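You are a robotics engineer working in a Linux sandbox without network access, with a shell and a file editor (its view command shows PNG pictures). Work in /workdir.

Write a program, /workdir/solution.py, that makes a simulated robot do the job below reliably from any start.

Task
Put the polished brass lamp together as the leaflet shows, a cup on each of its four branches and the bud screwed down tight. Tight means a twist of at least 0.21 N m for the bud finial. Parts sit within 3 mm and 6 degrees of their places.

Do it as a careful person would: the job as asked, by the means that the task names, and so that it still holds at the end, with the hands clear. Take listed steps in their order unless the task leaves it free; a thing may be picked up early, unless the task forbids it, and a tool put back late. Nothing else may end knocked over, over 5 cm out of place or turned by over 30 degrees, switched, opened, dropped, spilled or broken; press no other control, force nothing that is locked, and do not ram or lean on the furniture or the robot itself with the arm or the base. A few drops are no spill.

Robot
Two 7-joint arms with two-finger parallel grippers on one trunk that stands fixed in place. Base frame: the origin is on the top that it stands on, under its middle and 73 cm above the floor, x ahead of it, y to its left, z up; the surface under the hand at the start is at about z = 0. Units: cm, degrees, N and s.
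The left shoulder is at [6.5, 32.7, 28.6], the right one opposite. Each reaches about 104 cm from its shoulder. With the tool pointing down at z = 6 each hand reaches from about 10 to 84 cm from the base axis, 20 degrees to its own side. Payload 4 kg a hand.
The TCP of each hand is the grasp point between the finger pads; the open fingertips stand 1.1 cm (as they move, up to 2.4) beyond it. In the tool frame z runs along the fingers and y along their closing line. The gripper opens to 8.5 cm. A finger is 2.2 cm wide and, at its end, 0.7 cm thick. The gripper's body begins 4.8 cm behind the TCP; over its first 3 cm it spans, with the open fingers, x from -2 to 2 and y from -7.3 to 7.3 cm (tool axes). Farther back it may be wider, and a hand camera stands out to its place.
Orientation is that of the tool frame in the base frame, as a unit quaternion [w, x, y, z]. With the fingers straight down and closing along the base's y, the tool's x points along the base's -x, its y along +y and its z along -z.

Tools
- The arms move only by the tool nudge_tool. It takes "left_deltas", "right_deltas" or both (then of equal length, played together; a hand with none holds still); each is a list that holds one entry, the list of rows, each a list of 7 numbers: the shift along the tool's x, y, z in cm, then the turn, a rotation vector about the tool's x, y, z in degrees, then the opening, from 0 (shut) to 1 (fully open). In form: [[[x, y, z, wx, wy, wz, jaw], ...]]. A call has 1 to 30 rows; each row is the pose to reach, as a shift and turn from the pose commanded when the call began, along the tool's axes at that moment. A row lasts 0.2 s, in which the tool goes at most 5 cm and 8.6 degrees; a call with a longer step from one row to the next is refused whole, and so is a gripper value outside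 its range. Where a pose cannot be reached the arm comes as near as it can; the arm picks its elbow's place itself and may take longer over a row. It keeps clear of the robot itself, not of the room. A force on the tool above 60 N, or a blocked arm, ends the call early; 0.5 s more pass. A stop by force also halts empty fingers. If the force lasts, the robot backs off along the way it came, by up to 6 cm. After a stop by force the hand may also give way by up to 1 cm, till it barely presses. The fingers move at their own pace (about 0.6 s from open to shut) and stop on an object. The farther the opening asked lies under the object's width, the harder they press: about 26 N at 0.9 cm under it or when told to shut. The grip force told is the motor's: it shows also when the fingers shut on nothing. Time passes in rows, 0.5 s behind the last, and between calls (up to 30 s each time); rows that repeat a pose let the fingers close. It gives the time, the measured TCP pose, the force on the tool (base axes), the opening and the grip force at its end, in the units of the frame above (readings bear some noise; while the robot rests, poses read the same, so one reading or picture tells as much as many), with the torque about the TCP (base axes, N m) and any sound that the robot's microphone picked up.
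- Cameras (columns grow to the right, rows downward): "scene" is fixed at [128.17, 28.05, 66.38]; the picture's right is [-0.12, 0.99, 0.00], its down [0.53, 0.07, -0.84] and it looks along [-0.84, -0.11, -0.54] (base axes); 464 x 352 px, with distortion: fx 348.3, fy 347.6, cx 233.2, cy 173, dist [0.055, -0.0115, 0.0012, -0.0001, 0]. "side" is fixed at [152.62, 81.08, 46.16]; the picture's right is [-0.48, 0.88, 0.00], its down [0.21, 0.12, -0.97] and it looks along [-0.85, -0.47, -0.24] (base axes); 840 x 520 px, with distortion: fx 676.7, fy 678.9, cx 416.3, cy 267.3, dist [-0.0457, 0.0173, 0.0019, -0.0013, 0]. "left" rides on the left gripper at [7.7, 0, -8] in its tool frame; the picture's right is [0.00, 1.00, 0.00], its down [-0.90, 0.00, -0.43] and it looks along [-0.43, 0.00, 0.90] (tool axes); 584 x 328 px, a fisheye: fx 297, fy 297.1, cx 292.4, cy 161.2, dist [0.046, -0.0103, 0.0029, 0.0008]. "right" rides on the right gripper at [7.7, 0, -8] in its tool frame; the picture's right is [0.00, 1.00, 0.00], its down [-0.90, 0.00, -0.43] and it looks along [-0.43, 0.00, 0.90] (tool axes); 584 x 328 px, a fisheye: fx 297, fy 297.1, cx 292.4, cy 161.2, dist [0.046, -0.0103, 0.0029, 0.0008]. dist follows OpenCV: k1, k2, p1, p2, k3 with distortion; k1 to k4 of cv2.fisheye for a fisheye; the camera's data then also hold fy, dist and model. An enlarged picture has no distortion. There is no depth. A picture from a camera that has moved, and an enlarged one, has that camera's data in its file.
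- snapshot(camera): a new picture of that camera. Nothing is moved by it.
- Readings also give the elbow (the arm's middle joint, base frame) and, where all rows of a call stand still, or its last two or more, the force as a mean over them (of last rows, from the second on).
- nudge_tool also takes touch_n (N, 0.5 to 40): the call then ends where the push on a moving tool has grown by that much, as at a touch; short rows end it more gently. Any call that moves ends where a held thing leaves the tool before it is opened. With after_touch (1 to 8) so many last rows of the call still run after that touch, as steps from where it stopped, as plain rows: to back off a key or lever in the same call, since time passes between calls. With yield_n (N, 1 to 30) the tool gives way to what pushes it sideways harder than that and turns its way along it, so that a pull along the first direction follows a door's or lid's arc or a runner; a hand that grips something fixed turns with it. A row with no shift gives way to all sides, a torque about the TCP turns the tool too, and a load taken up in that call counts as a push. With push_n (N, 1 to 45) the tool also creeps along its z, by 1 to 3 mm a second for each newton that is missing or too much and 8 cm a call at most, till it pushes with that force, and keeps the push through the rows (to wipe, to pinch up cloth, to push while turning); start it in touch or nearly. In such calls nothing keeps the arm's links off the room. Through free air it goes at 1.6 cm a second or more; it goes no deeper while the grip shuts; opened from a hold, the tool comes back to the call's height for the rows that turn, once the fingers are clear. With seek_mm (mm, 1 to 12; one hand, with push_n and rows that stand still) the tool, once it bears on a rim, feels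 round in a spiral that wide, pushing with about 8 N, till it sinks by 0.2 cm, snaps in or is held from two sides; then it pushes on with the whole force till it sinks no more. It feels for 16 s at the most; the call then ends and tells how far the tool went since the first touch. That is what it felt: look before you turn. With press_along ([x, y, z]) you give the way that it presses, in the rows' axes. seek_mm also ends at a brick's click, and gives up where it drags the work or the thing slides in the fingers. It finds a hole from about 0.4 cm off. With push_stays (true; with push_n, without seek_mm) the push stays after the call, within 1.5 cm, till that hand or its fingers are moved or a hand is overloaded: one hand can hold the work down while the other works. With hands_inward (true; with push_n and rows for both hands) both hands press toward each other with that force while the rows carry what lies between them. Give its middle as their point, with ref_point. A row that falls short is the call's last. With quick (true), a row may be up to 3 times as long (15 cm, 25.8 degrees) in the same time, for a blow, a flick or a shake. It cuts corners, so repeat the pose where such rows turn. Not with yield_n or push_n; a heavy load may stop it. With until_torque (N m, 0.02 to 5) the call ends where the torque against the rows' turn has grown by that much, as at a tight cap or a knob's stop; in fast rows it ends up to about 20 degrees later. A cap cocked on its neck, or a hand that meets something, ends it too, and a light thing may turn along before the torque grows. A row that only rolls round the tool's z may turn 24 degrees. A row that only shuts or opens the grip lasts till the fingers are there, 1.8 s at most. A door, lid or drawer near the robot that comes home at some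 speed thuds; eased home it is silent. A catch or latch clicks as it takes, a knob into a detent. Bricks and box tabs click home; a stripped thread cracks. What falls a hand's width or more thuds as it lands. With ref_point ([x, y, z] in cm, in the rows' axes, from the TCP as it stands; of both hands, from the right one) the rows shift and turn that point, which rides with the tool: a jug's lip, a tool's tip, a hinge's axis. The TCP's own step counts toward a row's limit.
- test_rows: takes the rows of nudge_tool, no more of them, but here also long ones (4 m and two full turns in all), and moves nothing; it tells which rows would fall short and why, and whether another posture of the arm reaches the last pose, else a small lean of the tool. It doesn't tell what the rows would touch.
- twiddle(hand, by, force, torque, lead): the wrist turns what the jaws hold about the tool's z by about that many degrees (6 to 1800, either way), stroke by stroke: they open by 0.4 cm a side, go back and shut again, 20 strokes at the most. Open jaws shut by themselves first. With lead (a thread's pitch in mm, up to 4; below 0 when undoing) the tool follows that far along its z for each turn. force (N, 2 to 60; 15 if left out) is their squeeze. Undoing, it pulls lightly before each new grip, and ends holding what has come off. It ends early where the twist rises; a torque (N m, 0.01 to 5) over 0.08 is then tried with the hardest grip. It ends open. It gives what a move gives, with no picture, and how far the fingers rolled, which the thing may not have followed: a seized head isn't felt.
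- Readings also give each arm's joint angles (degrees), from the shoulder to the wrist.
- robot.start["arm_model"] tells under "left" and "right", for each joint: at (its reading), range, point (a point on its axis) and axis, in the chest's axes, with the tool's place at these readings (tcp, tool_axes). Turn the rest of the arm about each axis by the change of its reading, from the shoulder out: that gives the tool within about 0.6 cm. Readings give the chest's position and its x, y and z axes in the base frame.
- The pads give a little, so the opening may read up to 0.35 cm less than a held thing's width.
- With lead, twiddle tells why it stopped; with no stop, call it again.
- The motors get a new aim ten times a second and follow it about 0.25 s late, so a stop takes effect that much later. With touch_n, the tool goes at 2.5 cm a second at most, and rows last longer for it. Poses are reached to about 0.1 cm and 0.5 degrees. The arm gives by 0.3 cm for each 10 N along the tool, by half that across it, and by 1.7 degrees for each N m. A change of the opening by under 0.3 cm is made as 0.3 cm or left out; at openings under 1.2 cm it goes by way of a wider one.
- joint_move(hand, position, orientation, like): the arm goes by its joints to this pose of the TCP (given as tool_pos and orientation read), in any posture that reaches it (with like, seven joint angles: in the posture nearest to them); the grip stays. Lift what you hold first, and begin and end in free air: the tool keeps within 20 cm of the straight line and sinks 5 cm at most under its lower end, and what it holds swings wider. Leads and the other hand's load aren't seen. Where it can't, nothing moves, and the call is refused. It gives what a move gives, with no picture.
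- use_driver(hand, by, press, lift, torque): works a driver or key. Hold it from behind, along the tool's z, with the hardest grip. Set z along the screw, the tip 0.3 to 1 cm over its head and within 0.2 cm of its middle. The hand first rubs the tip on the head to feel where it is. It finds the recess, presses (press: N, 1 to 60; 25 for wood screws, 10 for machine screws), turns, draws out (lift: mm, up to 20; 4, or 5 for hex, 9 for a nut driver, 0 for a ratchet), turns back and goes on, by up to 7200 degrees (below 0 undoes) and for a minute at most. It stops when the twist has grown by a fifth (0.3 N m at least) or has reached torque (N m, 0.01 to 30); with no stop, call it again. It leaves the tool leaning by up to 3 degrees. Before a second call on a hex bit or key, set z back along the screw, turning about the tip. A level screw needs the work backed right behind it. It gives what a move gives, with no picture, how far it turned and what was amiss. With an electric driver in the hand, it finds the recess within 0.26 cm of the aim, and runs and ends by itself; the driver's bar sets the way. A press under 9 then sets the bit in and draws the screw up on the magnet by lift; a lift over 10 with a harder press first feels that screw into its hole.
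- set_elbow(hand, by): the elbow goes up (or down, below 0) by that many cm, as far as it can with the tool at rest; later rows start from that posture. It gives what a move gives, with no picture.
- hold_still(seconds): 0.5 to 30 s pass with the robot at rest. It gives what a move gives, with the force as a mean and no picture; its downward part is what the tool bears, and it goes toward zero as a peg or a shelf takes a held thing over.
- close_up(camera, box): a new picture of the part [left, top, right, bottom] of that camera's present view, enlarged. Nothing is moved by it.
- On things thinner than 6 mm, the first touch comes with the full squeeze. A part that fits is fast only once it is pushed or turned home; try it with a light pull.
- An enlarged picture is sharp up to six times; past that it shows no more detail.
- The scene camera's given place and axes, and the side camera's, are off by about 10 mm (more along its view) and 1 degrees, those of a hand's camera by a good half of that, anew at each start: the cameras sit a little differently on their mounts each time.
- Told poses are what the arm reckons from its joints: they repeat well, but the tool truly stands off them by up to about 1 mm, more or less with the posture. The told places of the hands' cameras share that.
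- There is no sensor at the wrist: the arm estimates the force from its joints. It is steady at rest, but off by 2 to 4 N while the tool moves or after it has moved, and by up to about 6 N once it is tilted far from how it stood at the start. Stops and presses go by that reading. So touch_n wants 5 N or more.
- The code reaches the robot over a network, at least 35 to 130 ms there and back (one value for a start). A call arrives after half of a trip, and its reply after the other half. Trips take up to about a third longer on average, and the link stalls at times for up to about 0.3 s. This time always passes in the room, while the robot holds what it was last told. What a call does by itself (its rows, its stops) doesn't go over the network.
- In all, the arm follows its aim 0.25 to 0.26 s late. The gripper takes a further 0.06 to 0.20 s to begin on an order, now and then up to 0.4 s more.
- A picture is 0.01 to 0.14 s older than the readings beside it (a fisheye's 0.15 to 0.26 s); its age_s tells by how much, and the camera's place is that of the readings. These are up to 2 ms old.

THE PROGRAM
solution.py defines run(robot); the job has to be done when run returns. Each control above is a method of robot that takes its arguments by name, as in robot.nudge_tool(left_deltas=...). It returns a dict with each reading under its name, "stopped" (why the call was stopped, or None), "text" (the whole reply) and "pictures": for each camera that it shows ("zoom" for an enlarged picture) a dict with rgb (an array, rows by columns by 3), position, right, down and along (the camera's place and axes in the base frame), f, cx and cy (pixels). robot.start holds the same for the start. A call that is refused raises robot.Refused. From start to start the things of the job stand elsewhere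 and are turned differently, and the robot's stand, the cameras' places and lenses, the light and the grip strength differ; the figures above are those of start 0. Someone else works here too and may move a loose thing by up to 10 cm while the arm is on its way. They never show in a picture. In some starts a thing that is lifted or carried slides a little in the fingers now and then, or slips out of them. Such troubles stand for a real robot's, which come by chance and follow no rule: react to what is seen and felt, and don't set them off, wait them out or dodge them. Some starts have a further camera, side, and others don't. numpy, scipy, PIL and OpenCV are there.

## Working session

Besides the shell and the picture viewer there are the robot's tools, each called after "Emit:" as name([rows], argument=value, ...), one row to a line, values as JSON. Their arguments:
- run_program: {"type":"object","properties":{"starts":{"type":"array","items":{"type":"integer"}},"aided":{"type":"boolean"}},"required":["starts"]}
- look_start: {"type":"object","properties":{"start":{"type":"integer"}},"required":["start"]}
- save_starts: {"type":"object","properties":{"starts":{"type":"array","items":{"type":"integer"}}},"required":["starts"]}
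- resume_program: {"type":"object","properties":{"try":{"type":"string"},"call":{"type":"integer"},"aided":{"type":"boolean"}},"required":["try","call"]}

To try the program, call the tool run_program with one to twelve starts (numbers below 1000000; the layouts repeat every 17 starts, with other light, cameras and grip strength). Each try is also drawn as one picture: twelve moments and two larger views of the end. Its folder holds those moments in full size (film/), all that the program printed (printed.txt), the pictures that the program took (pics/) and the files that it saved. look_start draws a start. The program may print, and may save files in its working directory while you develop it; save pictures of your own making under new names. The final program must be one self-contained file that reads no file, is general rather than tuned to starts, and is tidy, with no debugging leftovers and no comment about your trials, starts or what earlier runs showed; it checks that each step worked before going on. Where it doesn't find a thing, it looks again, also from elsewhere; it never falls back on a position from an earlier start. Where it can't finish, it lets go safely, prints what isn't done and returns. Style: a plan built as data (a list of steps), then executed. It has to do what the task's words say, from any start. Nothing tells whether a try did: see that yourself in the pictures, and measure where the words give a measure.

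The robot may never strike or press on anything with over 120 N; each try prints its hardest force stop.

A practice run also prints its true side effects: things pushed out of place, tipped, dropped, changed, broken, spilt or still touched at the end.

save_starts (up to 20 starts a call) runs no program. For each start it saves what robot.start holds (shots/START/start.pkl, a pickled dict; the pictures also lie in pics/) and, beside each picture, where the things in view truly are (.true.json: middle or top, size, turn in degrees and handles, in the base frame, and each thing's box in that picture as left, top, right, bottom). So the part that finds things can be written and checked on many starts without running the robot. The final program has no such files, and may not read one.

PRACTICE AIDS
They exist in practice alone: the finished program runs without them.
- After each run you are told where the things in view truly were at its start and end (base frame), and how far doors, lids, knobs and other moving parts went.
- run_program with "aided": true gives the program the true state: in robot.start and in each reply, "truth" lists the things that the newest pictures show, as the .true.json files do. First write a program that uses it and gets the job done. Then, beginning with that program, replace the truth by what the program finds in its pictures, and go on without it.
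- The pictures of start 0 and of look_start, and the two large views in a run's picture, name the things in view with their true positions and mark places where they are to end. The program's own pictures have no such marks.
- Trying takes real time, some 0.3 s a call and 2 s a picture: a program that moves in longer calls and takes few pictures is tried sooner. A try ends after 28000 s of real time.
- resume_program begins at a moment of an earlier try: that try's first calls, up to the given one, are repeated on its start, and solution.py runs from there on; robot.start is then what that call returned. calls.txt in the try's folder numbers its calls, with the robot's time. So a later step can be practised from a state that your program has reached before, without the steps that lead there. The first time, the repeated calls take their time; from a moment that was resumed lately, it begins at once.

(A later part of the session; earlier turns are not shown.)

Emit:
run_program(starts=[204,205,206,207,208,209,210,211,212])

```text
start 204: the program ran to its end; ended at 1646 s after 852 calls; force stops 0; side effects: none; picture: runs/031_start204/film.png
truly, at the start (base frame, cm): lamp foot middle [32.4, 10.4, 10.1], turned -60.0 degrees; stout lamp stem middle [40.2, 36.6, 2.8], turned -137.0 degrees; branch hub middle [46.6, 26.8, 1.9], turned 115.0 degrees; slim lamp stem middle [54.7, 24.0, 3.3], turned 35.0 degrees; crown dish middle [51.6, 43.2, 2.0], turned 41.0 degrees; lamp branch middle [4.6, -12.8, 2.7], turned -136.0 degrees; lamp branch middle [17.9, -22.5, 1.2], turned -157.0 degrees; lamp branch middle [18.4, -12.0, 2.7], turned -77.0 degrees; lamp branch middle [25.7, -7.9, 1.3], turned 125.0 degrees; wick cup middle [53.3, 31.4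, 2.2], turned 41.0 degrees; wick cup middle [59.3, 36.6, 2.2], turned 41.0 degrees; wick cup middle [61.8, 20.1, 1.4], turned -133.0 degrees; wick cup middle [67.1, 32.7, 2.2], turned 55.0 degrees; bud finial middle [48.8, 35.5, 2.0], turned 77.0 degrees; brass lamp leaflet middle [36.9, 57.4, 13.3], turned 47.0 degrees; lamp parts board middle [52.0, 32.1, 0.4], turned 41.0 degrees
truly, at the end (base frame, cm): lamp foot middle [32.4, 10.4, 10.1], turned -60.0 degrees; stout lamp stem middle [32.4, 10.5, 7.4], turned -157.0 degrees; branch hub middle [32.4, 10.4, 10.5], turned 61.0 degrees; slim lamp stem middle [32.4, 10.4, 14.1], turned 4.0 degrees; crown dish middle [32.5, 10.5, 17.8], turned -68.0 degrees; lamp branch middle [35.3, 15.5, 12.3], turned 61.0 degrees; lamp branch middle [27.4, 13.3, 12.3], turned 151.0 degrees; lamp branch middle [37.5, 7.6, 12.3], turned -29.0 degrees; lamp branch middle [29.6, 5.4, 12.3], turned -119.0 degrees; wick cup middle [40.6, 5.9, 15.2], turned -26.0 degrees; wick cup middle [37.1, 18.5, 15.2], turned 41.0 degrees; wick cup middle [48.1, -6.0, 1.4], turned -174.0 degrees; wick cup middle [24.3, 15.1, 15.2], turned -36.0 degrees; bud finial middle [32.4, 10.4, 21.6], turned 22.0 degrees; brass lamp leaflet middle [36.9, 57.4, 13.3], turned 47.0 degrees
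branch 2: the left arm has no way to its grip
branch 4: the branch has left the fingers
cup 4: the cup has left the fingers
Giving up: too many attempts.
Not done: cup 4, last look.

start 205: the program ran to its end; ended at 1714 s after 819 calls; force stops 0; side effects: none; picture: runs/031_start205/film.png
truly, at the start (base frame, cm): lamp foot middle [25.2, 3.5, 10.1], turned -175.0 degrees; stout lamp stem middle [40.3, -18.4, 2.8], turned -92.0 degrees; branch hub middle [28.8, -17.3, 1.9], turned -76.0 degrees; slim lamp stem middle [36.1, -26.0, 3.3], turned 31.0 degrees; crown dish middle [38.8, -34.3, 2.0], turned -92.0 degrees; lamp branch middle [15.1, 42.1, 1.1], turned -16.0 degrees; lamp branch middle [33.4, 41.4, 1.2], turned 162.0 degrees; lamp branch middle [16.9, 16.0, 1.2], turned 39.0 degrees; lamp branch middle [32.6, 17.9, 2.7], turned -94.0 degrees; wick cup middle [29.2, -25.4, 2.2], turned -54.0 degrees; wick cup middle [28.8, -35.5, 2.2], turned -92.0 degrees; wick cup middle [14.1, -28.9, 1.7], turned -90.0 degrees; wick cup middle [20.8, -35.3, 2.2], turned -92.0 degrees; bud finial middle [42.6, -27.5, 2.0], turned -88.0 degrees; brass lamp leaflet middle [57.6, -21.9, 13.3], turned -93.0 degrees; lamp parts board middle [30.5, -27.1, 0.4], turned -92.0 degrees
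truly, at the end (base frame, cm): lamp foot middle [25.2, 3.5, 10.1], turned -175.0 degrees; stout lamp stem middle [25.2, 3.5, 7.4], turned -53.0 degrees; branch hub middle [25.2, 3.5, 10.5], turned -121.0 degrees; slim lamp stem middle [25.2, 3.5, 14.1], turned -8.0 degrees; crown dish middle [25.2, 3.5, 17.8], turned -83.0 degrees; lamp branch middle [22.2, -1.4, 12.3], turned -121.0 degrees; lamp branch middle [20.2, 6.5, 12.3], turned 149.0 degrees; lamp branch middle [28.2, 8.5, 12.3], turned 59.0 degrees; lamp branch middle [30.1, 0.5, 12.3], turned -31.0 degrees; wick cup middle [33.2, -1.3, 15.2], turned -66.0 degrees; wick cup middle [17.2, 8.4, 15.2], turned -160.0 degrees; wick cup middle [20.3, -4.4, 15.2], turned -135.0 degrees; wick cup middle [30.0, 11.5, 15.2], turned -108.0 degrees; bud finial middle [25.2, 3.5, 21.6], turned -9.0 degrees
branch 3: the fingers missed the branch
slim stem: the slim stem has left the fingers
slim stem: the slim stem has turned in the fingers
slim stem: the slim stem has turned in the fingers
cup 2: the cup has shifted
The lamp is put together.

start 206: the program ran to its end; ended at 1655 s after 819 calls; force stops 0; side effects: none; picture: runs/031_start206/film.png
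truly, at the start (base frame, cm): lamp foot middle [34.8, 15.2, 10.1], turned -175.0 degrees; stout lamp stem middle [45.3, 39.6, 2.8], turned -85.0 degrees; branch hub middle [47.6, 26.9, 1.9], turned -98.0 degrees; slim lamp stem middle [69.6, 23.5, 1.2], turned -137.0 degrees; crown dish middle [52.1, 47.6, 2.0], turned -76.0 degrees; lamp branch middle [13.8, -23.6, 1.5], turned -161.0 degrees; lamp branch middle [44.8, -1.8, 0.7], turned -136.0 degrees; lamp branch middle [11.3, -3.2, 1.1], turned 86.0 degrees; lamp branch middle [16.9, -17.1, 1.5], turned 77.0 degrees; wick cup middle [54.6, 33.1, 2.2], turned 165.0 degrees; wick cup middle [59.8, 37.1, 2.2], turned 45.0 degrees; wick cup middle [58.1, 15.2, 1.7], turned 103.0 degrees; wick cup middle [63.4, 31.5, 2.2], turned -76.0 degrees; bud finial middle [59.6, 26.4, 2.0], turned -42.0 degrees; brass lamp leaflet middle [36.6, 57.0, 13.3], turned 46.0 degrees; lamp parts board middle [52.7, 32.2, 0.4], turned 45.0 degrees
truly, at the end (base frame, cm): lamp foot middle [34.8, 15.2, 10.1], turned -175.0 degrees; stout lamp stem middle [34.8, 15.2, 7.4], turned -115.0 degrees; branch hub middle [34.7, 15.2, 10.5], turned -106.0 degrees; slim lamp stem middle [34.8, 15.1, 14.1], turned -143.0 degrees; crown dish middle [34.8, 15.2, 17.8], turned -106.0 degrees; lamp branch middle [36.3, 20.8, 12.3], turned 74.0 degrees; lamp branch middle [33.2, 9.6, 12.3], turned -106.0 degrees; lamp branch middle [40.3, 13.6, 12.3], turned -16.0 degrees; lamp branch middle [29.1, 16.8, 12.3], turned 164.0 degrees; wick cup middle [43.7, 12.7, 15.2], turned 112.0 degrees; wick cup middle [37.3, 24.2, 15.2], turned -7.0 degrees; wick cup middle [32.2, 6.2, 15.2], turned 161.0 degrees; wick cup middle [25.7, 17.8, 15.2],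 turned -160.0 degrees; bud finial middle [34.8, 15.2, 21.6], turned 55.0 degrees; brass lamp leaflet middle [36.6, 57.0, 13.3], turned 46.0 degrees
hub: the hub has left the fingers
cup 1: the cup has left the fingers
cup 2: the cup has left the fingers
cup 2: the cup has shifted
The lamp is put together.

start 207: the program ran to its end; ended at 1552 s after 737 calls; force stops 0; side effects: none; picture: runs/031_start207/film.png
truly, at the start (base frame, cm): lamp foot middle [31.8, 14.2, 10.1], turned -89.0 degrees; stout lamp stem middle [38.2, 37.3, 2.8], turned -111.0 degrees; branch hub middle [43.1, 28.5, 1.9], turned 50.0 degrees; slim lamp stem middle [57.0, 17.8, 3.3], turned 82.0 degrees; crown dish middle [53.6, 45.5, 2.0], turned 138.0 degrees; lamp branch middle [9.8, -20.5, 2.1], turned -143.0 degrees; lamp branch middle [17.0, -22.5, 1.2], turned 7.0 degrees; lamp branch middle [14.1, 4.0, 0.7], turned -38.0 degrees; lamp branch middle [30.2, -10.3, 1.2], turned 25.0 degrees; wick cup middle [54.1, 31.5, 2.2], turned 45.0 degrees; wick cup middle [61.4, 38.7, 2.2], turned -108.0 degrees; wick cup middle [58.7, 25.2, 2.2], turned -172.0 degrees; wick cup middle [65.4, 31.5, 2.2], turned 45.0 degrees; bud finial middle [46.3, 35.7, 3.4], turned 45.0 degrees; lamp parts board middle [52.7, 32.2, 0.4], turned 45.0 degrees; brass lamp leaflet middle [33.5, 55.7, 13.3], turned 46.0 degrees
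truly, at the end (base frame, cm): lamp foot middle [31.8, 14.2, 10.1], turned -89.0 degrees; stout lamp stem middle [31.8, 14.2, 7.4], turned -125.0 degrees; branch hub middle [31.9, 14.2, 10.5], turned 76.0 degrees; slim lamp stem middle [31.9, 14.2, 14.1], turned 51.0 degrees; crown dish middle [31.9, 14.1, 17.8], turned 47.0 degrees; lamp branch middle [33.3, 19.8, 12.3], turned 76.0 degrees; lamp branch middle [37.5, 12.8, 12.3], turned -14.0 degrees; lamp branch middle [30.4, 8.6, 12.3], turned -104.0 degrees; lamp branch middle [26.3, 15.6, 12.3], turned 166.0 degrees; wick cup middle [34.2, 23.2, 15.2], turned 4.0 degrees; wick cup middle [40.9, 11.9, 15.2], turned -153.0 degrees; wick cup middle [22.8, 16.5, 15.2], turned 109.0 degrees; wick cup middle [29.5, 5.1, 15.2], turned 31.0 degrees; bud finial middle [31.8, 14.2, 21.6], turned 18.0 degrees; brass lamp leaflet middle [33.5, 55.7, 13.3], turned 46.0 degrees
slim stem: the slim stem is not where it was
The lamp is put together.

start 208: the program ran to its end; ended at 1411 s after 713 calls; force stops 0; side effects: none; picture: runs/031_start208/film.png
truly, at the start (base frame, cm): lamp foot middle [28.2, -18.8, 10.1], turned 161.0 degrees; stout lamp stem middle [43.1, -35.8, 2.8], turned 163.0 degrees; branch hub middle [29.8, -34.3, 1.9], turned -43.0 degrees; slim lamp stem middle [16.7, -36.2, 3.3], turned -175.0 degrees; crown dish middle [39.0, -52.0, 2.0], turned -90.0 degrees; lamp branch middle [21.8, 7.9, 1.5], turned -62.0 degrees; lamp branch middle [30.8, 3.8, 2.5], turned 82.0 degrees; lamp branch middle [22.1, 19.9, 1.2], turned -133.0 degrees; lamp branch middle [45.5, -14.7, 0.7], turned -179.0 degrees; wick cup middle [29.0, -45.5, 2.2], turned -90.0 degrees; wick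 cup middle [29.0, -53.5, 2.2], turned -90.0 degrees; wick cup middle [21.0, -45.5, 2.2], turned -90.0 degrees; wick cup middle [20.1, -52.5, 2.2], turned -170.0 degrees; bud finial middle [22.2, -38.0, 2.0], turned -104.0 degrees; branch board middle [26.9, 13.1, 1.3], turned 149.0 degrees; brass lamp leaflet middle [59.0, -41.7, 13.3], turned -95.0 degrees
truly, at the end (base frame, cm): lamp foot middle [28.3, -18.9, 10.1], turned 161.0 degrees; stout lamp stem middle [28.3, -18.9, 7.4], turned -157.0 degrees; branch hub middle [28.3, -18.9, 10.5], turned -75.0 degrees; slim lamp stem middle [28.3, -18.9, 14.1], turned -160.0 degrees; crown dish middle [28.3, -18.9, 17.8], turned -23.0 degrees; lamp branch middle [22.8, -20.4, 12.3], turned -165.0 degrees; lamp branch middle [33.9, -17.3, 12.3], turned 15.0 degrees; lamp branch middle [26.8, -13.3, 12.3], turned 105.0 degrees; lamp branch middle [29.8, -24.5, 12.3], turned -75.0 degrees; wick cup middle [37.3, -16.4, 15.2], turned -71.0 degrees; wick cup middle [25.9, -9.9, 15.2], turned -80.0 degrees; wick cup middle [19.3, -21.4, 15.2], turned -121.0 degrees; wick cup middle [30.8, -27.9, 15.2], turned 175.0 degrees; bud finial middle [28.3, -18.9, 21.6], turned 118.0 degrees
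The lamp is put together.

start 209: the program ran to its end; ended at 1448 s after 700 calls; force stops 0; side effects: none; picture: runs/031_start209/film.png
truly, at the start (base frame, cm): lamp foot middle [20.9, -5.6, 10.1], turned 163.0 degrees; stout lamp stem middle [38.9, -24.4, 2.8], turned -134.0 degrees; branch hub middle [31.0, -26.0, 1.9], turned -90.0 degrees; slim lamp stem middle [12.6, -25.2, 1.2], turned -85.0 degrees; crown dish middle [40.4, -46.0, 2.0], turned 114.0 degrees; lamp branch middle [20.8, 29.0, 2.7], turned 144.0 degrees; lamp branch middle [34.5, 36.9, 1.1], turned -110.0 degrees; lamp branch middle [11.9, 13.4, 0.9], turned -41.0 degrees; lamp branch middle [22.4, 14.3, 3.3], turned 177.0 degrees; wick cup middle [29.0, -35.5, 2.2], turned -90.0 degrees; wick cup middle [26.7, -46.5, 2.2], turned 87.0 degrees; wick cup middle [19.8, -33.3, 2.2], turned -29.0 degrees; wick cup middle [18.0, -45.3, 2.2], turned -176.0 degrees; bud finial middle [48.7, -36.9, 1.2], turned 16.0 degrees; brass lamp leaflet middle [59.9, -36.4, 13.3], turned -90.0 degrees; lamp parts board middle [30.5, -35.0, 0.4], turned -90.0 degrees
truly, at the end (base frame, cm): lamp foot middle [20.9, -5.6, 10.1], turned 163.0 degrees; stout lamp stem middle [21.0, -5.6, 7.4], turned -180.0 degrees; branch hub middle [21.0, -5.6, 10.5], turned -61.0 degrees; slim lamp stem middle [20.9, -5.6, 14.1], turned -84.0 degrees; crown dish middle [20.9, -5.5, 17.8], turned 127.0 degrees; lamp branch middle [18.1, -0.5, 12.3], turned 119.0 degrees; lamp branch middle [23.8, -10.6, 12.3], turned -60.0 degrees; lamp branch middle [15.9, -8.4, 12.3], turned -151.0 degrees; lamp branch middle [26.0, -2.7, 12.3], turned 29.0 degrees; wick cup middle [16.4, 2.5, 15.2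], turned -152.0 degrees; wick cup middle [25.6, -13.7, 15.2], turned -170.0 degrees; wick cup middle [29.1, -1.0, 15.2], turned -43.0 degrees; wick cup middle [12.8, -10.2, 15.2], turned 139.0 degrees; bud finial middle [20.9, -5.6, 21.6], turned 130.0 degrees
The lamp is put together.

start 210: the program ran to its end; ended at 1432 s after 675 calls; force stops 0; side effects: none; picture: runs/031_start210/film.png
truly, at the start (base frame, cm): lamp foot middle [19.8, 4.9, 10.1], turned 175.0 degrees; stout lamp stem middle [41.7, -19.1, 2.8], turned 6.0 degrees; branch hub middle [28.5, -16.9, 1.9], turned -28.0 degrees; slim lamp stem middle [17.6, -17.4, 3.3], turned 158.0 degrees; crown dish middle [37.2, -36.3, 2.0], turned -84.0 degrees; lamp branch middle [33.9, 37.3, 2.1], turned -60.0 degrees; lamp branch middle [21.9, 35.0, 1.5], turned 176.0 degrees; lamp branch middle [18.5, 23.8, 1.5], turned 144.0 degrees; lamp branch middle [26.8, 45.2, 1.1], turned 150.0 degrees; wick cup middle [28.3, -26.9, 2.2], turned -88.0 degrees; wick cup middle [28.5, -34.9, 2.2], turned -88.0 degrees; wick cup middle [20.3, -27.2, 2.2], turned -88.0 degrees; wick cup middle [20.6, -35.2, 2.2], turned -88.0 degrees; bud finial middle [36.8, -24.2, 3.4], turned -88.0 degrees; brass lamp leaflet middle [57.2, -24.9, 13.3], turned -88.0 degrees; lamp parts board middle [29.8, -26.4, 0.4], turned -88.0 degrees
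truly, at the end (base frame, cm): lamp foot middle [19.8, 4.9, 10.1], turned 175.0 degrees; stout lamp stem middle [19.8, 5.0, 7.4], turned -38.0 degrees; branch hub middle [19.8, 5.0, 10.5], turned -30.0 degrees; slim lamp stem middle [19.8, 4.9, 14.1], turned 158.0 degrees; crown dish middle [19.8, 5.0, 17.8], turned -83.0 degrees; lamp branch middle [22.7, 10.0, 12.3], turned 60.0 degrees; lamp branch middle [16.9, -0.1, 12.3], turned -120.0 degrees; lamp branch middle [14.8, 7.9, 12.3], turned 150.0 degrees; lamp branch middle [24.8, 2.0, 12.3], turned -30.0 degrees; wick cup middle [24.5, 13.0, 15.2], turned -30.0 degrees; wick cup middle [27.8, 0.2, 15.2], turned -46.0 degrees; wick cup middle [11.7, 9.6, 15.2], turned -138.0 degrees; wick cup middle [15.2, -3.1, 15.2], turned -34.0 degrees; bud finial middle [19.8, 5.0, 21.6], turned -63.0 degrees
The lamp is put together.

start 211: the program ran to its end; ended at 1502 s after 735 calls; force stops 0; side effects: none; picture: runs/031_start211/film.png
truly, at the start (base frame, cm): lamp foot middle [17.1, -1.1, 10.1], turned 90.0 degrees; stout lamp stem middle [16.2, -14.5, 2.4], turned -122.0 degrees; branch hub middle [32.4, -16.3, 1.9], turned -98.0 degrees; slim lamp stem middle [23.0, -14.9, 3.3], turned -98.0 degrees; crown dish middle [41.0, -35.7, 2.0], turned 93.0 degrees; lamp branch middle [16.0, 35.2, 1.5], turned 94.0 degrees; lamp branch middle [17.6, 19.2, 1.5], turned -105.0 degrees; lamp branch middle [32.8, 17.8, 2.1], turned -63.0 degrees; lamp branch middle [20.0, 51.0, 0.7], turned -55.0 degrees; wick cup middle [31.2, -27.2, 2.2], turned 16.0 degrees; wick cup middle [27.8, -33.3, 2.2], turned -98.0 degrees; wick cup middle [18.1, -23.7, 2.2], turned -33.0 degrees; wick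 cup middle [16.7, -34.4, 2.2], turned -46.0 degrees; bud finial middle [42.0, -23.6, 2.0], turned 155.0 degrees; brass lamp leaflet middle [59.3, -26.0, 13.3], turned -85.0 degrees
truly, at the end (base frame, cm): lamp foot middle [17.1, -1.1, 10.1], turned 90.0 degrees; stout lamp stem middle [17.0, -1.2, 7.4], turned -108.0 degrees; branch hub middle [17.1, -1.1, 10.5], turned -135.0 degrees; slim lamp stem middle [17.1, -1.1, 14.1], turned -111.0 degrees; crown dish middle [17.1, -1.1, 17.8], turned -176.0 degrees; lamp branch middle [13.0, -5.2, 12.3], turned -135.0 degrees; lamp branch middle [12.9, 3.0, 12.3], turned 135.0 degrees; lamp branch middle [21.1, 3.0, 12.3], turned 45.0 degrees; lamp branch middle [21.2, -5.1, 12.3], turned -45.0 degrees; wick cup middle [10.4, 5.5, 15.2], turned -45.0 degrees; wick cup middle [10.5, -7.7, 15.2], turned -127.0 degrees; wick cup middle [23.6, 5.5, 15.2], turned -33.0 degrees; wick cup middle [23.7, -7.6, 15.2], turned -75.0 degrees; bud finial middle [17.1, -1.1, 21.6], turned -71.0 degrees
The lamp is put together.

start 212: the program ran to its end; ended at 1520 s after 751 calls; force stops 0; side effects: none; picture: runs/031_start212/film.png
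truly, at the start (base frame, cm): lamp foot middle [32.9, -19.7, 10.1], turned 113.0 degrees; stout lamp stem middle [40.0, -36.0, 2.8], turned -90.0 degrees; branch hub middle [31.0, -36.0, 1.9], turned -90.0 degrees; slim lamp stem middle [23.6, -37.3, 3.3], turned 34.0 degrees; crown dish middle [42.0, -53.6, 2.0], turned 49.0 degrees; lamp branch middle [15.6, 22.3, 1.2], turned 25.0 degrees; lamp branch middle [32.2, 16.8, 2.1], turned -65.0 degrees; lamp branch middle [16.3, 9.5, 1.5], turned 70.0 degrees; lamp branch middle [20.8, 1.3, 3.3], turned 172.0 degrees; wick cup middle [29.4, -43.3, 2.2], turned -87.0 degrees; wick cup middle [29.4, -56.7, 2.2], turned 22.0 degrees; wick cup middle [19.0, -50.0, 2.2], turned 39.0 degrees; wick cup middle [13.7, -34.3, 1.7], turned -113.0 degrees; bud finial middle [43.3, -40.6, 2.0], turned 67.0 degrees; brass lamp leaflet middle [60.2, -49.7, 13.3], turned -92.0 degrees; lamp parts board middle [30.5, -45.0, 0.4], turned -90.0 degrees
truly, at the end (base frame, cm): lamp foot middle [32.9, -19.7, 10.1], turned 113.0 degrees; stout lamp stem middle [32.9, -19.7, 7.4], turned -66.0 degrees; branch hub middle [32.9, -19.6, 10.5], turned -76.0 degrees; slim lamp stem middle [32.9, -19.6, 14.1], turned 37.0 degrees; crown dish middle [33.0, -19.6, 17.8], turned 50.0 degrees; lamp branch middle [34.3, -25.2, 12.3], turned -76.0 degrees; lamp branch middle [38.6, -18.3, 12.3], turned 14.0 degrees; lamp branch middle [27.3, -21.0, 12.3], turned -166.0 degrees; lamp branch middle [31.6, -14.0, 12.3], turned 104.0 degrees; wick cup middle [42.0, -17.4, 15.2], turned -88.0 degrees; wick cup middle [30.8, -10.5, 15.2], turned 25.0 degrees; wick cup middle [23.9, -21.8, 15.2], turned 9.0 degrees; wick cup middle [35.1, -28.7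, 15.2], turned 177.0 degrees; bud finial middle [32.9, -19.7, 21.6], turned -94.0 degrees
cup 1: the cup has left the fingers
cup 3: the cup is not where it was
The lamp is put together.
```

```bash
cd /workdir; ls runs/031_start204; cat runs/031_start204/printed.txt; wc -l runs/031_start204/calls.txt; wc -l src/*.py
```

```text
calls.txt
film
film.png
pics
printed.txt
solution.py
branch 2: the left arm has no way to its grip
branch 4: the branch has left the fingers
cup 4: the cup has left the fingers
Giving up: too many attempts.
Not done: cup 4, last look.
852 runs/031_start204/calls.txt
    93 src/a_base.py
   183 src/b_shapes.py
    74 src/c_parts.py
   198 src/d_vision.py
   161 src/e_room.py
    78 src/explib.py
   171 src/f_arm.py
   221 src/g_hand.py
   213 src/h_find.py
   211 src/i_survey.py
   290 src/j_plan.py
   343 src/k_skills.py
   225 src/l_job.py
  2461 total
```

```bash
cd /workdir; cat src/j_plan.py; cat src/l_job.py
```

```text
# ------------------------------------------------------------------------------------------------- gripping

BACK, RISE = 8.0, 7.0       # how far a hand comes in along its fingers, and how far it lifts a part
# Turned parts are gripped at these heights and widths, the first of them for choice.
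BANDS = {STOUT: [(2.07, 4.25)], HUB: [(1.25, 5.8)], SLIM: [(3.95, 2.6), (2.3, 2.3)], DISH: [(1.5, 2.2)],
         BUD: [(1.2, 3.05), (3.1, 2.3)], CUP: [(2.45, 4.3), (0.1, 2.4)]}
# A branch that lies flat is gripped by its edges: x, z, the slope of the closing line, the width, and the cost.
EDGES = [(0, -1, 0, 1.02, 0), (4.79, 1.23, -79, 4.06, 1), (5.4, 1.84, -42.5, 4.75, 1.5), (5.87, 1.27, 40, 5.18, 2),
         (3.8, 2.46, -43, 1.57, 2), (7.3, 2.3, 0, 1.78, 4)]


@dataclass(eq=False)
class Grip:
    """The tool's pose in a part's frame, the widths of the shut and the open fingers, and what the grip is good for."""
    tool: np.ndarray
    width: float
    opening: float
    cost: float
    final: bool
    slack: float = 0.0      # how far it may cut into the berths of things


def pinches(shape, point, closing, toward, width, leans, cost, final=-1, depths=(1.5, 0.9, 0.55)):
    """Grips about a point, the fingers pointing one way or leaning from it; up to the final lean they may seat it."""
    upright = frame(np.column_stack([np.cross(closing, toward), closing, toward]))
    for lean, depth, offset in product(leans, depths, (0, 0.45, -0.45)):
        tool = shift(point) @ turn(lean * closing) @ upright @ shift((offset, 0, depth - fingertip(width)))
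        skin = apply(inverse(tool), shape.skin[::3])
        if fingers(round(width + 0.25, 1)).distance(skin).min() < 0 or skin[abs(skin[:, 0]) < 2.5, 2].min() < -4.2:
            continue
        for play, flip in product((0.8, 0.35), (0, 180)):
            opening = round(width + 2 * play, 1)
            if fingers(opening).distance(np.concatenate([skin, skin + Z, skin + 2 * Z])).min() > 0.12:
                camera_below = (tool @ turn(flip * Z))[2, 0] < -0.4 and abs(lean) <= final
                drawbacks = (abs(lean - leans[0]) / 40 + 2.5 * (1 - depth / depths[0]) + abs(offset) + 3 * (0.8 - play)
                             + 1.5 * camera_below)
                yield Grip(tool @ turn(flip * Z), width, opening, cost + drawbacks, abs(lean) <= final)


@lru_cache
def grips(shape):
    found = []
    if shape is BRANCH:
        for x, z, cost in ((2.2, 1.5, 0), (3.5, 1.3, 1)):
            found += pinches(shape, (x, 0, z), Y, -Z, 0.7, (20, 0, 10, 35, 50, 70, 90, -20, -45), cost, 90)
        found += pinches(shape, (5.3, 0, -0.2), Y, -Z, 0.7, (0, 20, -20, 45, -45, 70, -70), 1, depths=(0.9,))
        for side, (x, z, slope, width, cost) in product((1, -1), EDGES):
            found += pinches(shape, (x, 0, z), apply(turn(-slope * Y), X), side * Y, width, (0, 15, -15, 30, -30), cost,
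                             depths=(0.5, 0.3, 0.15))
        return found
    leans = (50, 40, 60, 75, 90, 0, 20) if shape in (STOUT, HUB) else (0, 15, 30, 45, 60, 70, 80, 90, 105)
    for rank, (height, width) in enumerate(BANDS[shape]):
        found += pinches(shape, height * Z, Y, -Z, width, (*leans, 120, 135), 3 * rank,
                         105 if shape is BUD else -1 if rank else 90, (1.5, 0.9, 0.55, 0.3))
    return found


def alike(shape, pose):
    """The poses in which a part fills the same room; for a turned one, the first has its y level."""
    if shape is BRANCH:
        return pose[None]
    level = np.degrees(np.arctan2(pose[2, 1], pose[2, 0])) if pose[2, 2] < 0.999 else 0
    return np.array([pose @ turn((level + spin) * Z) for spin in range(0, 360, 15)])


def stances(hand, contacts, grip, rise, obstacles):
    """Where the hand can come in open to each pose and go up shut, or the other way about.

    Gives, for both flips of the wrist, the cost and the postures at the outer and at the upper end.
    """
    costs, ends = np.full((len(contacts), 2), np.inf), np.zeros((2, len(contacts), 2, 7))
    live, room = np.flatnonzero(contacts[:, 2, 2] < 0.3), np.full(len(contacts), 0.6)
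    path = [(shift(up * Z), np.eye(4), grip.width) for up in np.linspace(0, rise, int(rise / 2.5) + 1)]
    path[1:1] = [(np.eye(4), shift(-back * Z), grip.opening) for back in (0, 1.5, 4, BACK)]
    for before, after, width in path:
        tools, spheres = before @ contacts[live] @ after, hand_spheres(round(width, 1))
        room[live] = np.minimum(room[live], hand_gaps(tools, spheres, obstacles, GRAZE, 0.6).min(0))
        live = live[room[live] >= -grip.slack]
        if not len(live):
            return costs, ends
    postures, strain = hand.arm.solve(np.array([contacts[live] @ shift(-BACK * Z), shift(rise * Z) @ contacts[live],
                                                contacts[live]]))
    strain = np.where(np.ptp(postures, axis=0).max(-1) < 50, strain.max(0), np.inf).reshape(len(live), 2, -1)
    postures = postures.reshape(3, len(live), 2, -1, 7)
    for swivel in np.argsort(strain, axis=-1).transpose(2, 0, 1)[:4]:
        possible = np.isfinite(np.take_along_axis(strain, swivel[..., None], -1)[..., 0])
        n, flip = np.nonzero(np.isinf(costs[live]) & possible)
        if len(n):
            clear = hand.arm.link_gaps(postures[:, n, flip, swivel[n, flip]], obstacles, GRAZE).min((0, 1)) > 1
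            n, flip = n[clear], flip[clear]
            costs[live[n], flip] = strain[n, flip, swivel[n, flip]] + 3 * (0.6 - room[live[n]])
            ends[:, live[n], flip] = postures[:2, n, flip, swivel[n, flip]]
    return costs, ends


@dataclass
class Stance:
    """One way for a hand to use a grip: the part's pose, and the arm's postures behind the grip and above it."""
    hand: Hand
    grip: Grip
    pose: np.ndarray
    outer: np.ndarray
    upper: np.ndarray
    cost: float

    @property
    def contact(self):
        return self.pose @ self.grip.tool


class Reach:
    """How a hand can use each of some grips on a part at each of some poses, with either flip of its wrist."""

    def __init__(self, hand, poses, choice, rise, without=None, alone=True):
        obstacles = hand.scene.things(without, hand.held, hand.other.held) + [hand.other.parked()] * alone
        self.hand, self.poses, self.grips = hand, np.array(poses), list(choice)
        costs, ends = np.full((len(choice), len(poses), 2), np.inf), np.zeros((2, len(choice), len(poses), 2, 7))
        for size in {(grip.width, grip.opening) for grip in choice}:
            group = [k for k, grip in enumerate(choice) if (grip.width, grip.opening) == size]
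            contacts = self.poses @ np.array([choice[k].tool for k in group])[:, None]
            cost, end = stances(hand, contacts.reshape(-1, 4, 4), choice[group[0]], rise, obstacles)
            costs[group], ends[:, group] = cost.reshape(len(group), -1, 2), end.reshape(2, len(group), -1, 2, 7)
        self.costs = costs.reshape(len(choice), 2 * len(poses))
        self.outer, self.upper = ends.reshape(2, len(choice), 2 * len(poses), 7)

    def feasible(self):
        return [grip for grip, costs in zip(self.grips, self.costs) if np.isfinite(costs).any()]

    def onward(self, grip, postures):
        """The least cost of carrying the part to one of the poses, from each of the postures."""
        if grip not in self.grips:
            return np.full(len(postures), np.inf)
        k = self.grips.index(grip)
        return np.min(self.costs[k] + cdist(postures, self.upper[k], "chebyshev") / 60, axis=1)

    def ranked(self, extra=0):
        """The stances, the cheapest first, with extra costs by grip and by pose and flip."""
        costs = self.costs + extra
        for k, n in zip(*np.unravel_index(np.argsort(costs, axis=None), costs.shape)):
            if np.isfinite(costs[k, n]):
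                yield Stance(self.hand, self.grips[k], self.poses[n // 2], self.outer[k, n], self.upper[k, n],
                             costs[k, n])

    def nearest(self, extra=0):
        """The stances, ranked also by their grips and by the way to them, with extra costs by pose."""
        by_grip = np.reshape([grip.cost for grip in self.grips], (-1, 1))
        by_pose = np.repeat(extra + np.zeros(len(self.poses)), 2)
        return self.ranked(by_grip + by_pose + abs(self.upper - self.hand.posture).max(-1) / 60)


@lru_cache(maxsize=None)
def compatible(giving, taking):
    """Whether one hand can come in and grip a part while the other holds it, and the first can then draw back."""
    def clear(giver_width, go, taker_width, come):
        giver, width = giving.tool @ shift(-go * Z), round(giver_width, 1)
        return clearance(placed(taking.tool @ shift(-come * Z), hand_spheres(round(taker_width, 1))),
                         [Thing(fingers(width), giver, 0.45), Balls(placed(giver, hand_spheres(width)), 0.45)]) >= 0

    return all(clear(giving.width, 0, taking.opening, back) and clear(giving.opening, back, taking.width, 0)
               for back in (0, 1.2, 2.5, 5))


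def free_spots(scene, part):
    """Level places with room for a part and the fingers around it, the handiest first."""
    spots = np.array([(x, y, 0) for x, y in product(np.arange(12, 70, 3.0), np.arange(-54, 55, 3.0))])
    ring = (part.shape.radius + 1) * Lathe.spokes(1, 0.5)
    levels = scene.ground((spots[:, None] + ring).reshape(-1, 3)).reshape(len(spots), -1)
    spots[:, 2] = levels[:, 0]
    room = np.min([thing.distance(spots + height * Z) for thing, height in product(scene.things(part), (1.2, 4))
                   if thing.shape is not PARTS_BOARD], axis=0) - part.shape.radius
    costs = np.linalg.norm(spots - (42, 0, 0), axis=1) / 10 - np.minimum(room, 10) / 2
    costs[(np.ptp(levels, axis=1) > 0) | (scene.table.distance(*spots.T[:2]) > -9) | (room < 3)] = np.inf
    found = []
    while np.isfinite(costs.min()) and len(found) < 6:
        found.append(spots[costs.argmin()])
        costs[np.linalg.norm(spots - found[-1], axis=1) < 9] = np.inf
    return found


# ------------------------------------------------------------------------------------------------- planning

HOME = 0.2      # the height above its seat up to which a part counts as home
MEETING_POINTS = [(48, 0, 24), (44, 16, 26), (44, -16, 26), (36, 0, 36)]      # within reach of both arms


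@dataclass
class Seat:
    """Where a kind of part is to sit on a thing, and how far it goes down from where the two first meet."""
    shape: Shape
    base: Thing
    at: np.ndarray
    depth: float

    @property
    def pose(self):
        return tipped(self.base.pose @ self.at, Z, self.depth * Z)

    @property
    def rise(self):
        """The height above the seat at which the part is clear of the rod's top."""
        return FOOT.height + 3.5 - apply(self.pose, self.shape.corners)[:, 2].min()

    @property
    def near(self):
        """The height above the seat from which the part, once let go, slides home by itself."""
        return HOME if self.shape is BRANCH else np.clip(self.depth / 2.5, HOME, 0.8)

    def offset(self, pose):
        """How far a part at this pose is beside the seat, and how far above it."""
        gap = (pose - self.pose)[:3, 3]
        return np.linalg.norm(gap[:2]), gap[2]

    def matched(self, pose):
        """The seat's pose, turned about its axis like this one if the part is round."""
        x = (inverse(self.pose) @ tipped(pose, Z))[:2, 0]
        return self.pose @ turn(np.degrees(np.arctan2(x[1], x[0])) * (self.shape is not BRANCH) * Z)

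    def reach(self, hand, choice):
        return Reach(hand, alike(self.shape, self.pose), [grip for grip in choice if grip.final], self.rise)


def takers(giving, seating):
    """The best few grips with which the other hand can take a part over and then seat it."""
    ranked = sorted(seating.feasible(), key=lambda grip: grip.cost + seating.costs[seating.grips.index(grip)].min())
    return list(islice((grip for grip in ranked if compatible(giving, grip)), 6))


def rests(scene, part, ways):
    """Poses in which the part can be left in free places, and the cost of each."""
    poses = [(shift(spot) @ pose, rank / 2) for rank, spot in enumerate(free_spots(scene, part)) for way in ways
             for yawed in way[::1 if part.shape is BRANCH else 6 if way[0][2, 2] > 0.99 else 2]
             for pose in alike(part.shape, yawed)]
    return np.array([pose for pose, _ in poses]), np.array([cost for _, cost in poses])


def choose(hands, parts, seat, failed):
    """The part to take next, of some that are alike, and the stance for it; or none.

    It is best to seat the part with the same grip; else it is passed to the other hand, stood upright, or just
    brought into the open. Grips near the poses of the tool that have failed are put last.
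    """
    scene, shape = hands[0].scene, parts[0].shape
    takings = [(part, Reach(hand, alike(shape, part.pose), grips(shape), RISE, part))
               for part, hand in product(parts, hands)]

    def usable(hand):
        return list(dict.fromkeys(grip for _, taking in takings if taking.hand is hand for grip in taking.feasible()))

    seating = cache(lambda hand: seat.reach(hand, grips(shape) if shape is BRANCH else usable(hand)))
    standing = cache(lambda hand: Reach(hand, rests(scene, parts[0], resting(shape)[:1])[0][:48], usable(hand), RISE))
    passable = cache(lambda hand, grip: shape is BRANCH and bool(takers(grip, seating(hand.other))))
    tiers = {0: lambda hand, grip, postures: seating(hand).onward(grip, postures),
             8: lambda hand, grip, postures: 0 if passable(hand, grip) else np.inf,
             12: lambda hand, grip, postures: standing(hand).onward(grip, postures),
             24: lambda hand, grip, postures: 0}
    options = []
    for surcharge, onward in list(tiers.items())[0 if shape is seat.shape else 2:]:
        if any(stance.cost < surcharge + 3 for _, stance in options):
            break
        for part, taking in takings:
            extra = np.full(taking.costs.shape, np.inf)
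            for grip in taking.feasible():
                k, contacts = taking.grips.index(grip), np.repeat(taking.poses @ grip.tool, 2, axis=0)
                extra[k] = surcharge + grip.cost + onward(taking.hand, grip, taking.upper[k]) + sum(
                    12 * (abs(contacts - pose)[:, :3] < (0.4, 0.4, 0.4, 1.5)).all((1, 2)) for pose in failed)
            options += [(part, stance) for stance in islice(taking.ranked(extra), 1)]
    return min(options, key=lambda option: option[1].cost, default=None)


def meetings(giver, seat):
    """Where one hand can hold its part out to the other: pairs of its posture and the taker's stance, best first."""
    taker, scene = giver.other, giver.scene
    seating = seat.reach(taker, grips(seat.shape))
    choice = takers(giver.as_held, seating)
    tools = np.array([shift(spot) @ facing(-bearing(azimuth, slant), X) @ turn(roll * Z) for spot, azimuth, slant, roll
                      in product(MEETING_POINTS, range(0, 360, 30), (25, 50, 75), range(0, 360, 30))])
    postures, costs = giver.postures(tools, scene.things(giver.held))
    fair = np.flatnonzero(costs < 4)
    if not choice or not len(fair):
        return
    taking = Reach(taker, tools[fair] @ giver.hold, choice, 0, giver.held, alone=False)
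    extra = [grip.cost + seating.onward(grip, upper) + np.repeat(costs[fair], 2)
             for grip, upper in zip(choice, taking.upper)]
    for stance in islice(taking.ranked(extra), 200):
        posture = postures[fair[abs(taking.poses - stance.pose).sum((1, 2)).argmin()]]
        held_out = Balls(giver.arm.bulk(posture), 2)
        if clearance(taker.arm.bulk(np.array([stance.outer, stance.upper])), [held_out]).min() > 0:
            yield posture, stance


# ------------------------------------------------------------------------------------------------------ job

@dataclass
class Survey:
    """Find the foot, on which all else is built, and the loose parts."""
    name: str

    def advance(self, job):
        """Do the next thing that the step needs. Tells whether the step is over."""
        find_loose(job.hands, KIT, get_bearings(job.hands))
        job.built[self.name] = job.scene.lamp[0]
        return True


@dataclass
class Put:
    """Put a part on what an earlier step put in place: at this pose in its frame, from so high above it."""
    name: str
    shape: Shape
    on: str
    at: np.ndarray
    depth: float

    def advance(self, job):
        seat = Seat(self.shape, job.built[self.on], self.at, self.depth)
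        for hand in job.hands:
            if part := hand.held:
                job.clear_up_doubts()
                if part.shape is self.shape and part.sure and put_on(hand, seat):
                    return job.adopt(self.name, part, seat)
                return job.regrip(hand, seat)
        if part := job.fallen_onto(seat):
            if seat.offset(part.pose)[1] < HOME:
                return job.adopt(self.name, part, seat)
            return take_off(job.hands, part, seat)
        job.clear_up_doubts()
        return job.fetch(seat)


@dataclass
class Tighten:
    """Screw down what an earlier step put on the rod, to this height and with this torque in N m."""
    name: str
    part: str
    height: float
    torque: float

    def advance(self, job):
        bud, foot = job.built[self.part], job.built["foot"]
        job.clear_up_doubts()
        firm = screw_down(job.hands, bud, self.torque)
        views = inspect(job.hands, apply(foot.pose, 14 * Z), (35, 50))
        follow(foot, views, FLAT)
        bud.pose = foot.pose @ shift(self.height * Z)
        follow(bud, views, SLIDING, doubted=foot)
        if not firm or bud.pose[2, 3] > self.height + 0.3:
            raise Trouble("the bud is not down and tight")
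        job.built[self.name] = bud
        return True


@dataclass
class Check:
    """See that the parts of these steps are still on their seats; where one is not, its step is to do again."""
    name: str
    parts: list

    def advance(self, job):
        foot = job.built["foot"]
        job.clear_up_doubts()
        views = inspect(job.hands, apply(foot.pose, 12 * Z))
        follow(foot, views, FLAT)
        for name in self.parts:
            if locate(job.built[name], views, ALOFT) is None:
                job.disown(name)
        if all(name in job.built for name in self.parts):
            job.built[self.name] = foot
        return True


def on_rod(name, shape, height):
    return Put(name, shape, "foot", shift(height * Z), FOOT.height - height)


PLAN = [
    Survey("foot"),
    on_rod("stout stem", STOUT, 5.4),
    on_rod("hub", HUB, 9.4),
    *(Put(f"branch {k}", BRANCH, "hub", socket, 1.7) for k, socket in enumerate(SOCKETS, 1)),
    on_rod("slim stem", SLIM, 11.6),
    on_rod("dish", DISH, 16.6),
    on_rod("bud", BUD, 19.75),
    Tighten("tightening the bud", "bud", 19.0, 0.21),
    *(Put(f"cup {k}", CUP, f"branch {k}", shift(PIN), 1.0) for k in (1, 2, 3, 4)),
    Check("last look", [f"cup {k}" for k in (1, 2, 3, 4)])]


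class Job:
    """The hands, what is known of the table, and how far the lamp has got."""

    def __init__(self, robot):
        self.scene = Scene()
        self.hands = left, right = Hand(robot, "left", self.scene), Hand(robot, "right", self.scene)
        left.other, right.other = right, left
        self.built, self.failed = {}, []

    def left_to_do(self):
        return [step for step in PLAN if step.name not in self.built]

    def missing(self):
        """The kinds of the parts that are neither on the lamp nor in a hand."""
        kinds = list(KIT)
        for part in self.scene.lamp[1:] + [hand.held for hand in self.hands if hand.held]:
            kinds.remove(part.shape)
        return kinds

    def clear_up_doubts(self):
        """Look for the lamp and for loose parts that were not where they should be, or not seen well."""
        scene, held, searched = self.scene, [hand.held for hand in self.hands], False
        if not scene.lamp[0].sure:
            find_lamp(self.hands)
        scene.floor = LOW
        for _ in KIT:
            doubtful = [part for part in scene.loose if not part.sure and part not in held]
            if doubtful and not review(self.hands, doubtful[0].middle):
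                doubtful[0].sure = True
                if not searched:
                    find_loose(self.hands, self.missing())
                searched = True
        scene.floor = GRAZE

    def fallen_onto(self, seat):
        """The part, if one has left the fingers above this seat and is now seen on it."""
        for part in self.scene.loose:
            if part.shape is seat.shape and not part.sure and seat.offset(part.pose)[0] < 1.5:
                views = inspect(self.hands, apply(seat.pose, seat.shape.middle), (35, 50))
                for height in np.arange(0, min(seat.depth, 1.7), 0.6):
                    trial = Thing(part.shape, shift(height * Z) @ seat.matched(part.pose))
                    pose = locate(trial, views, (0.1, 0.1, 0.4, 2, 2, 10))
                    if pose is not None:
                        part.pose, part.sure = pose, True
                        return part
        return None

    def fetch(self, seat):
        """Pick up a part for the seat. If none is free, the fingers may brush a neighbour, or it is taken away."""
        scene = self.scene
        parts = [part for part in scene.loose if part.shape is seat.shape]
        if not parts:
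            find_loose(self.hands, self.missing())
            raise Trouble(f"no {seat.shape.name} was seen")
        neighbours = [[other] for other in scene.loose if other not in parts
                      and any(np.linalg.norm(other.middle - part.middle) < 10 for part in parts)]
        for berth, choice in [(BERTH, parts), (-0.15, parts), *product([BERTH], neighbours)]:
            for thing in [scene.fixtures[0], *scene.loose]:
                thing.berth = berth
            if option := choose(self.hands, choice, seat, self.failed):
                break
        else:
            for part in parts:
                part.sure = False
            raise Trouble(f"no {seat.shape.name} can be gripped")
        part, stance = option
        log('   take', stance.hand.side, _pp(part.pose), 'lean %.0f' % angle(stance.grip.tool[:3, 2], -Z), 'w', stance.grip.width, 'cost %.1f' % stance.cost, 'tool', stance.contact[:3, 2])  #DEV
        self.failed.append(stance.contact)
        take(stance, part)
        self.failed.pop()

    def regrip(self, hand, seat):
        """Get rid of a grip that does not suit the seat."""
        if not (hand.held.shape is seat.shape is BRANCH and hand.held.sure and hand_over(hand, seat)):
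            put_away(hand)

    def adopt(self, name, part, seat):
        log('   seated', untwist(inverse(seat.matched(part.pose)) @ part.pose).round(2))  #DEV
        part.pose, part.berth = seat.matched(part.pose), BERTH
        self.scene.loose.remove(part)
        self.scene.lamp.append(part)
        seat.base.riders.append(part)
        self.built[name] = part
        return True

    def disown(self, name):
        part = self.built.pop(name)
        self.scene.lamp.remove(part)
        self.scene.loose.append(part)
        part.sure = False
        for thing in self.scene.lamp:
            thing.riders = [rider for rider in thing.riders if rider is not part]

    def do(self, step):
        for hand in self.hands:
            hand.visited.clear()
        for _ in range(20):
            _checkpoint(self)  #DEV
            try:
                if step.advance(self):
                    return
            except (Trouble, self.hands[0].robot.Refused) as trouble:
                print(f"{step.name}: {trouble}")
                log('TROUBLE', trouble)  #DEV
        raise Trouble("too many attempts")

    def withdraw(self):
        """Put down what is still held, and take the hands away."""
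        for hand in self.hands:
            try:
                if hand.held:
                    put_away(hand)
                hand.park()
            except (Trouble, hand.robot.Refused) as trouble:
                print(trouble)


def run(robot):
    job = Job(robot)
    try:
        for _ in range(len(PLAN) + 8):
            if job.left_to_do():
                job.do(job.left_to_do()[0])
    except Exception as trouble:        # whatever it was, the hands still have to let go safely
        print(f"Giving up: {trouble}.")
    job.withdraw()
    left = ", ".join(step.name for step in job.left_to_do())
    print(f"Not done: {left}." if left else "The lamp is put together.")
```

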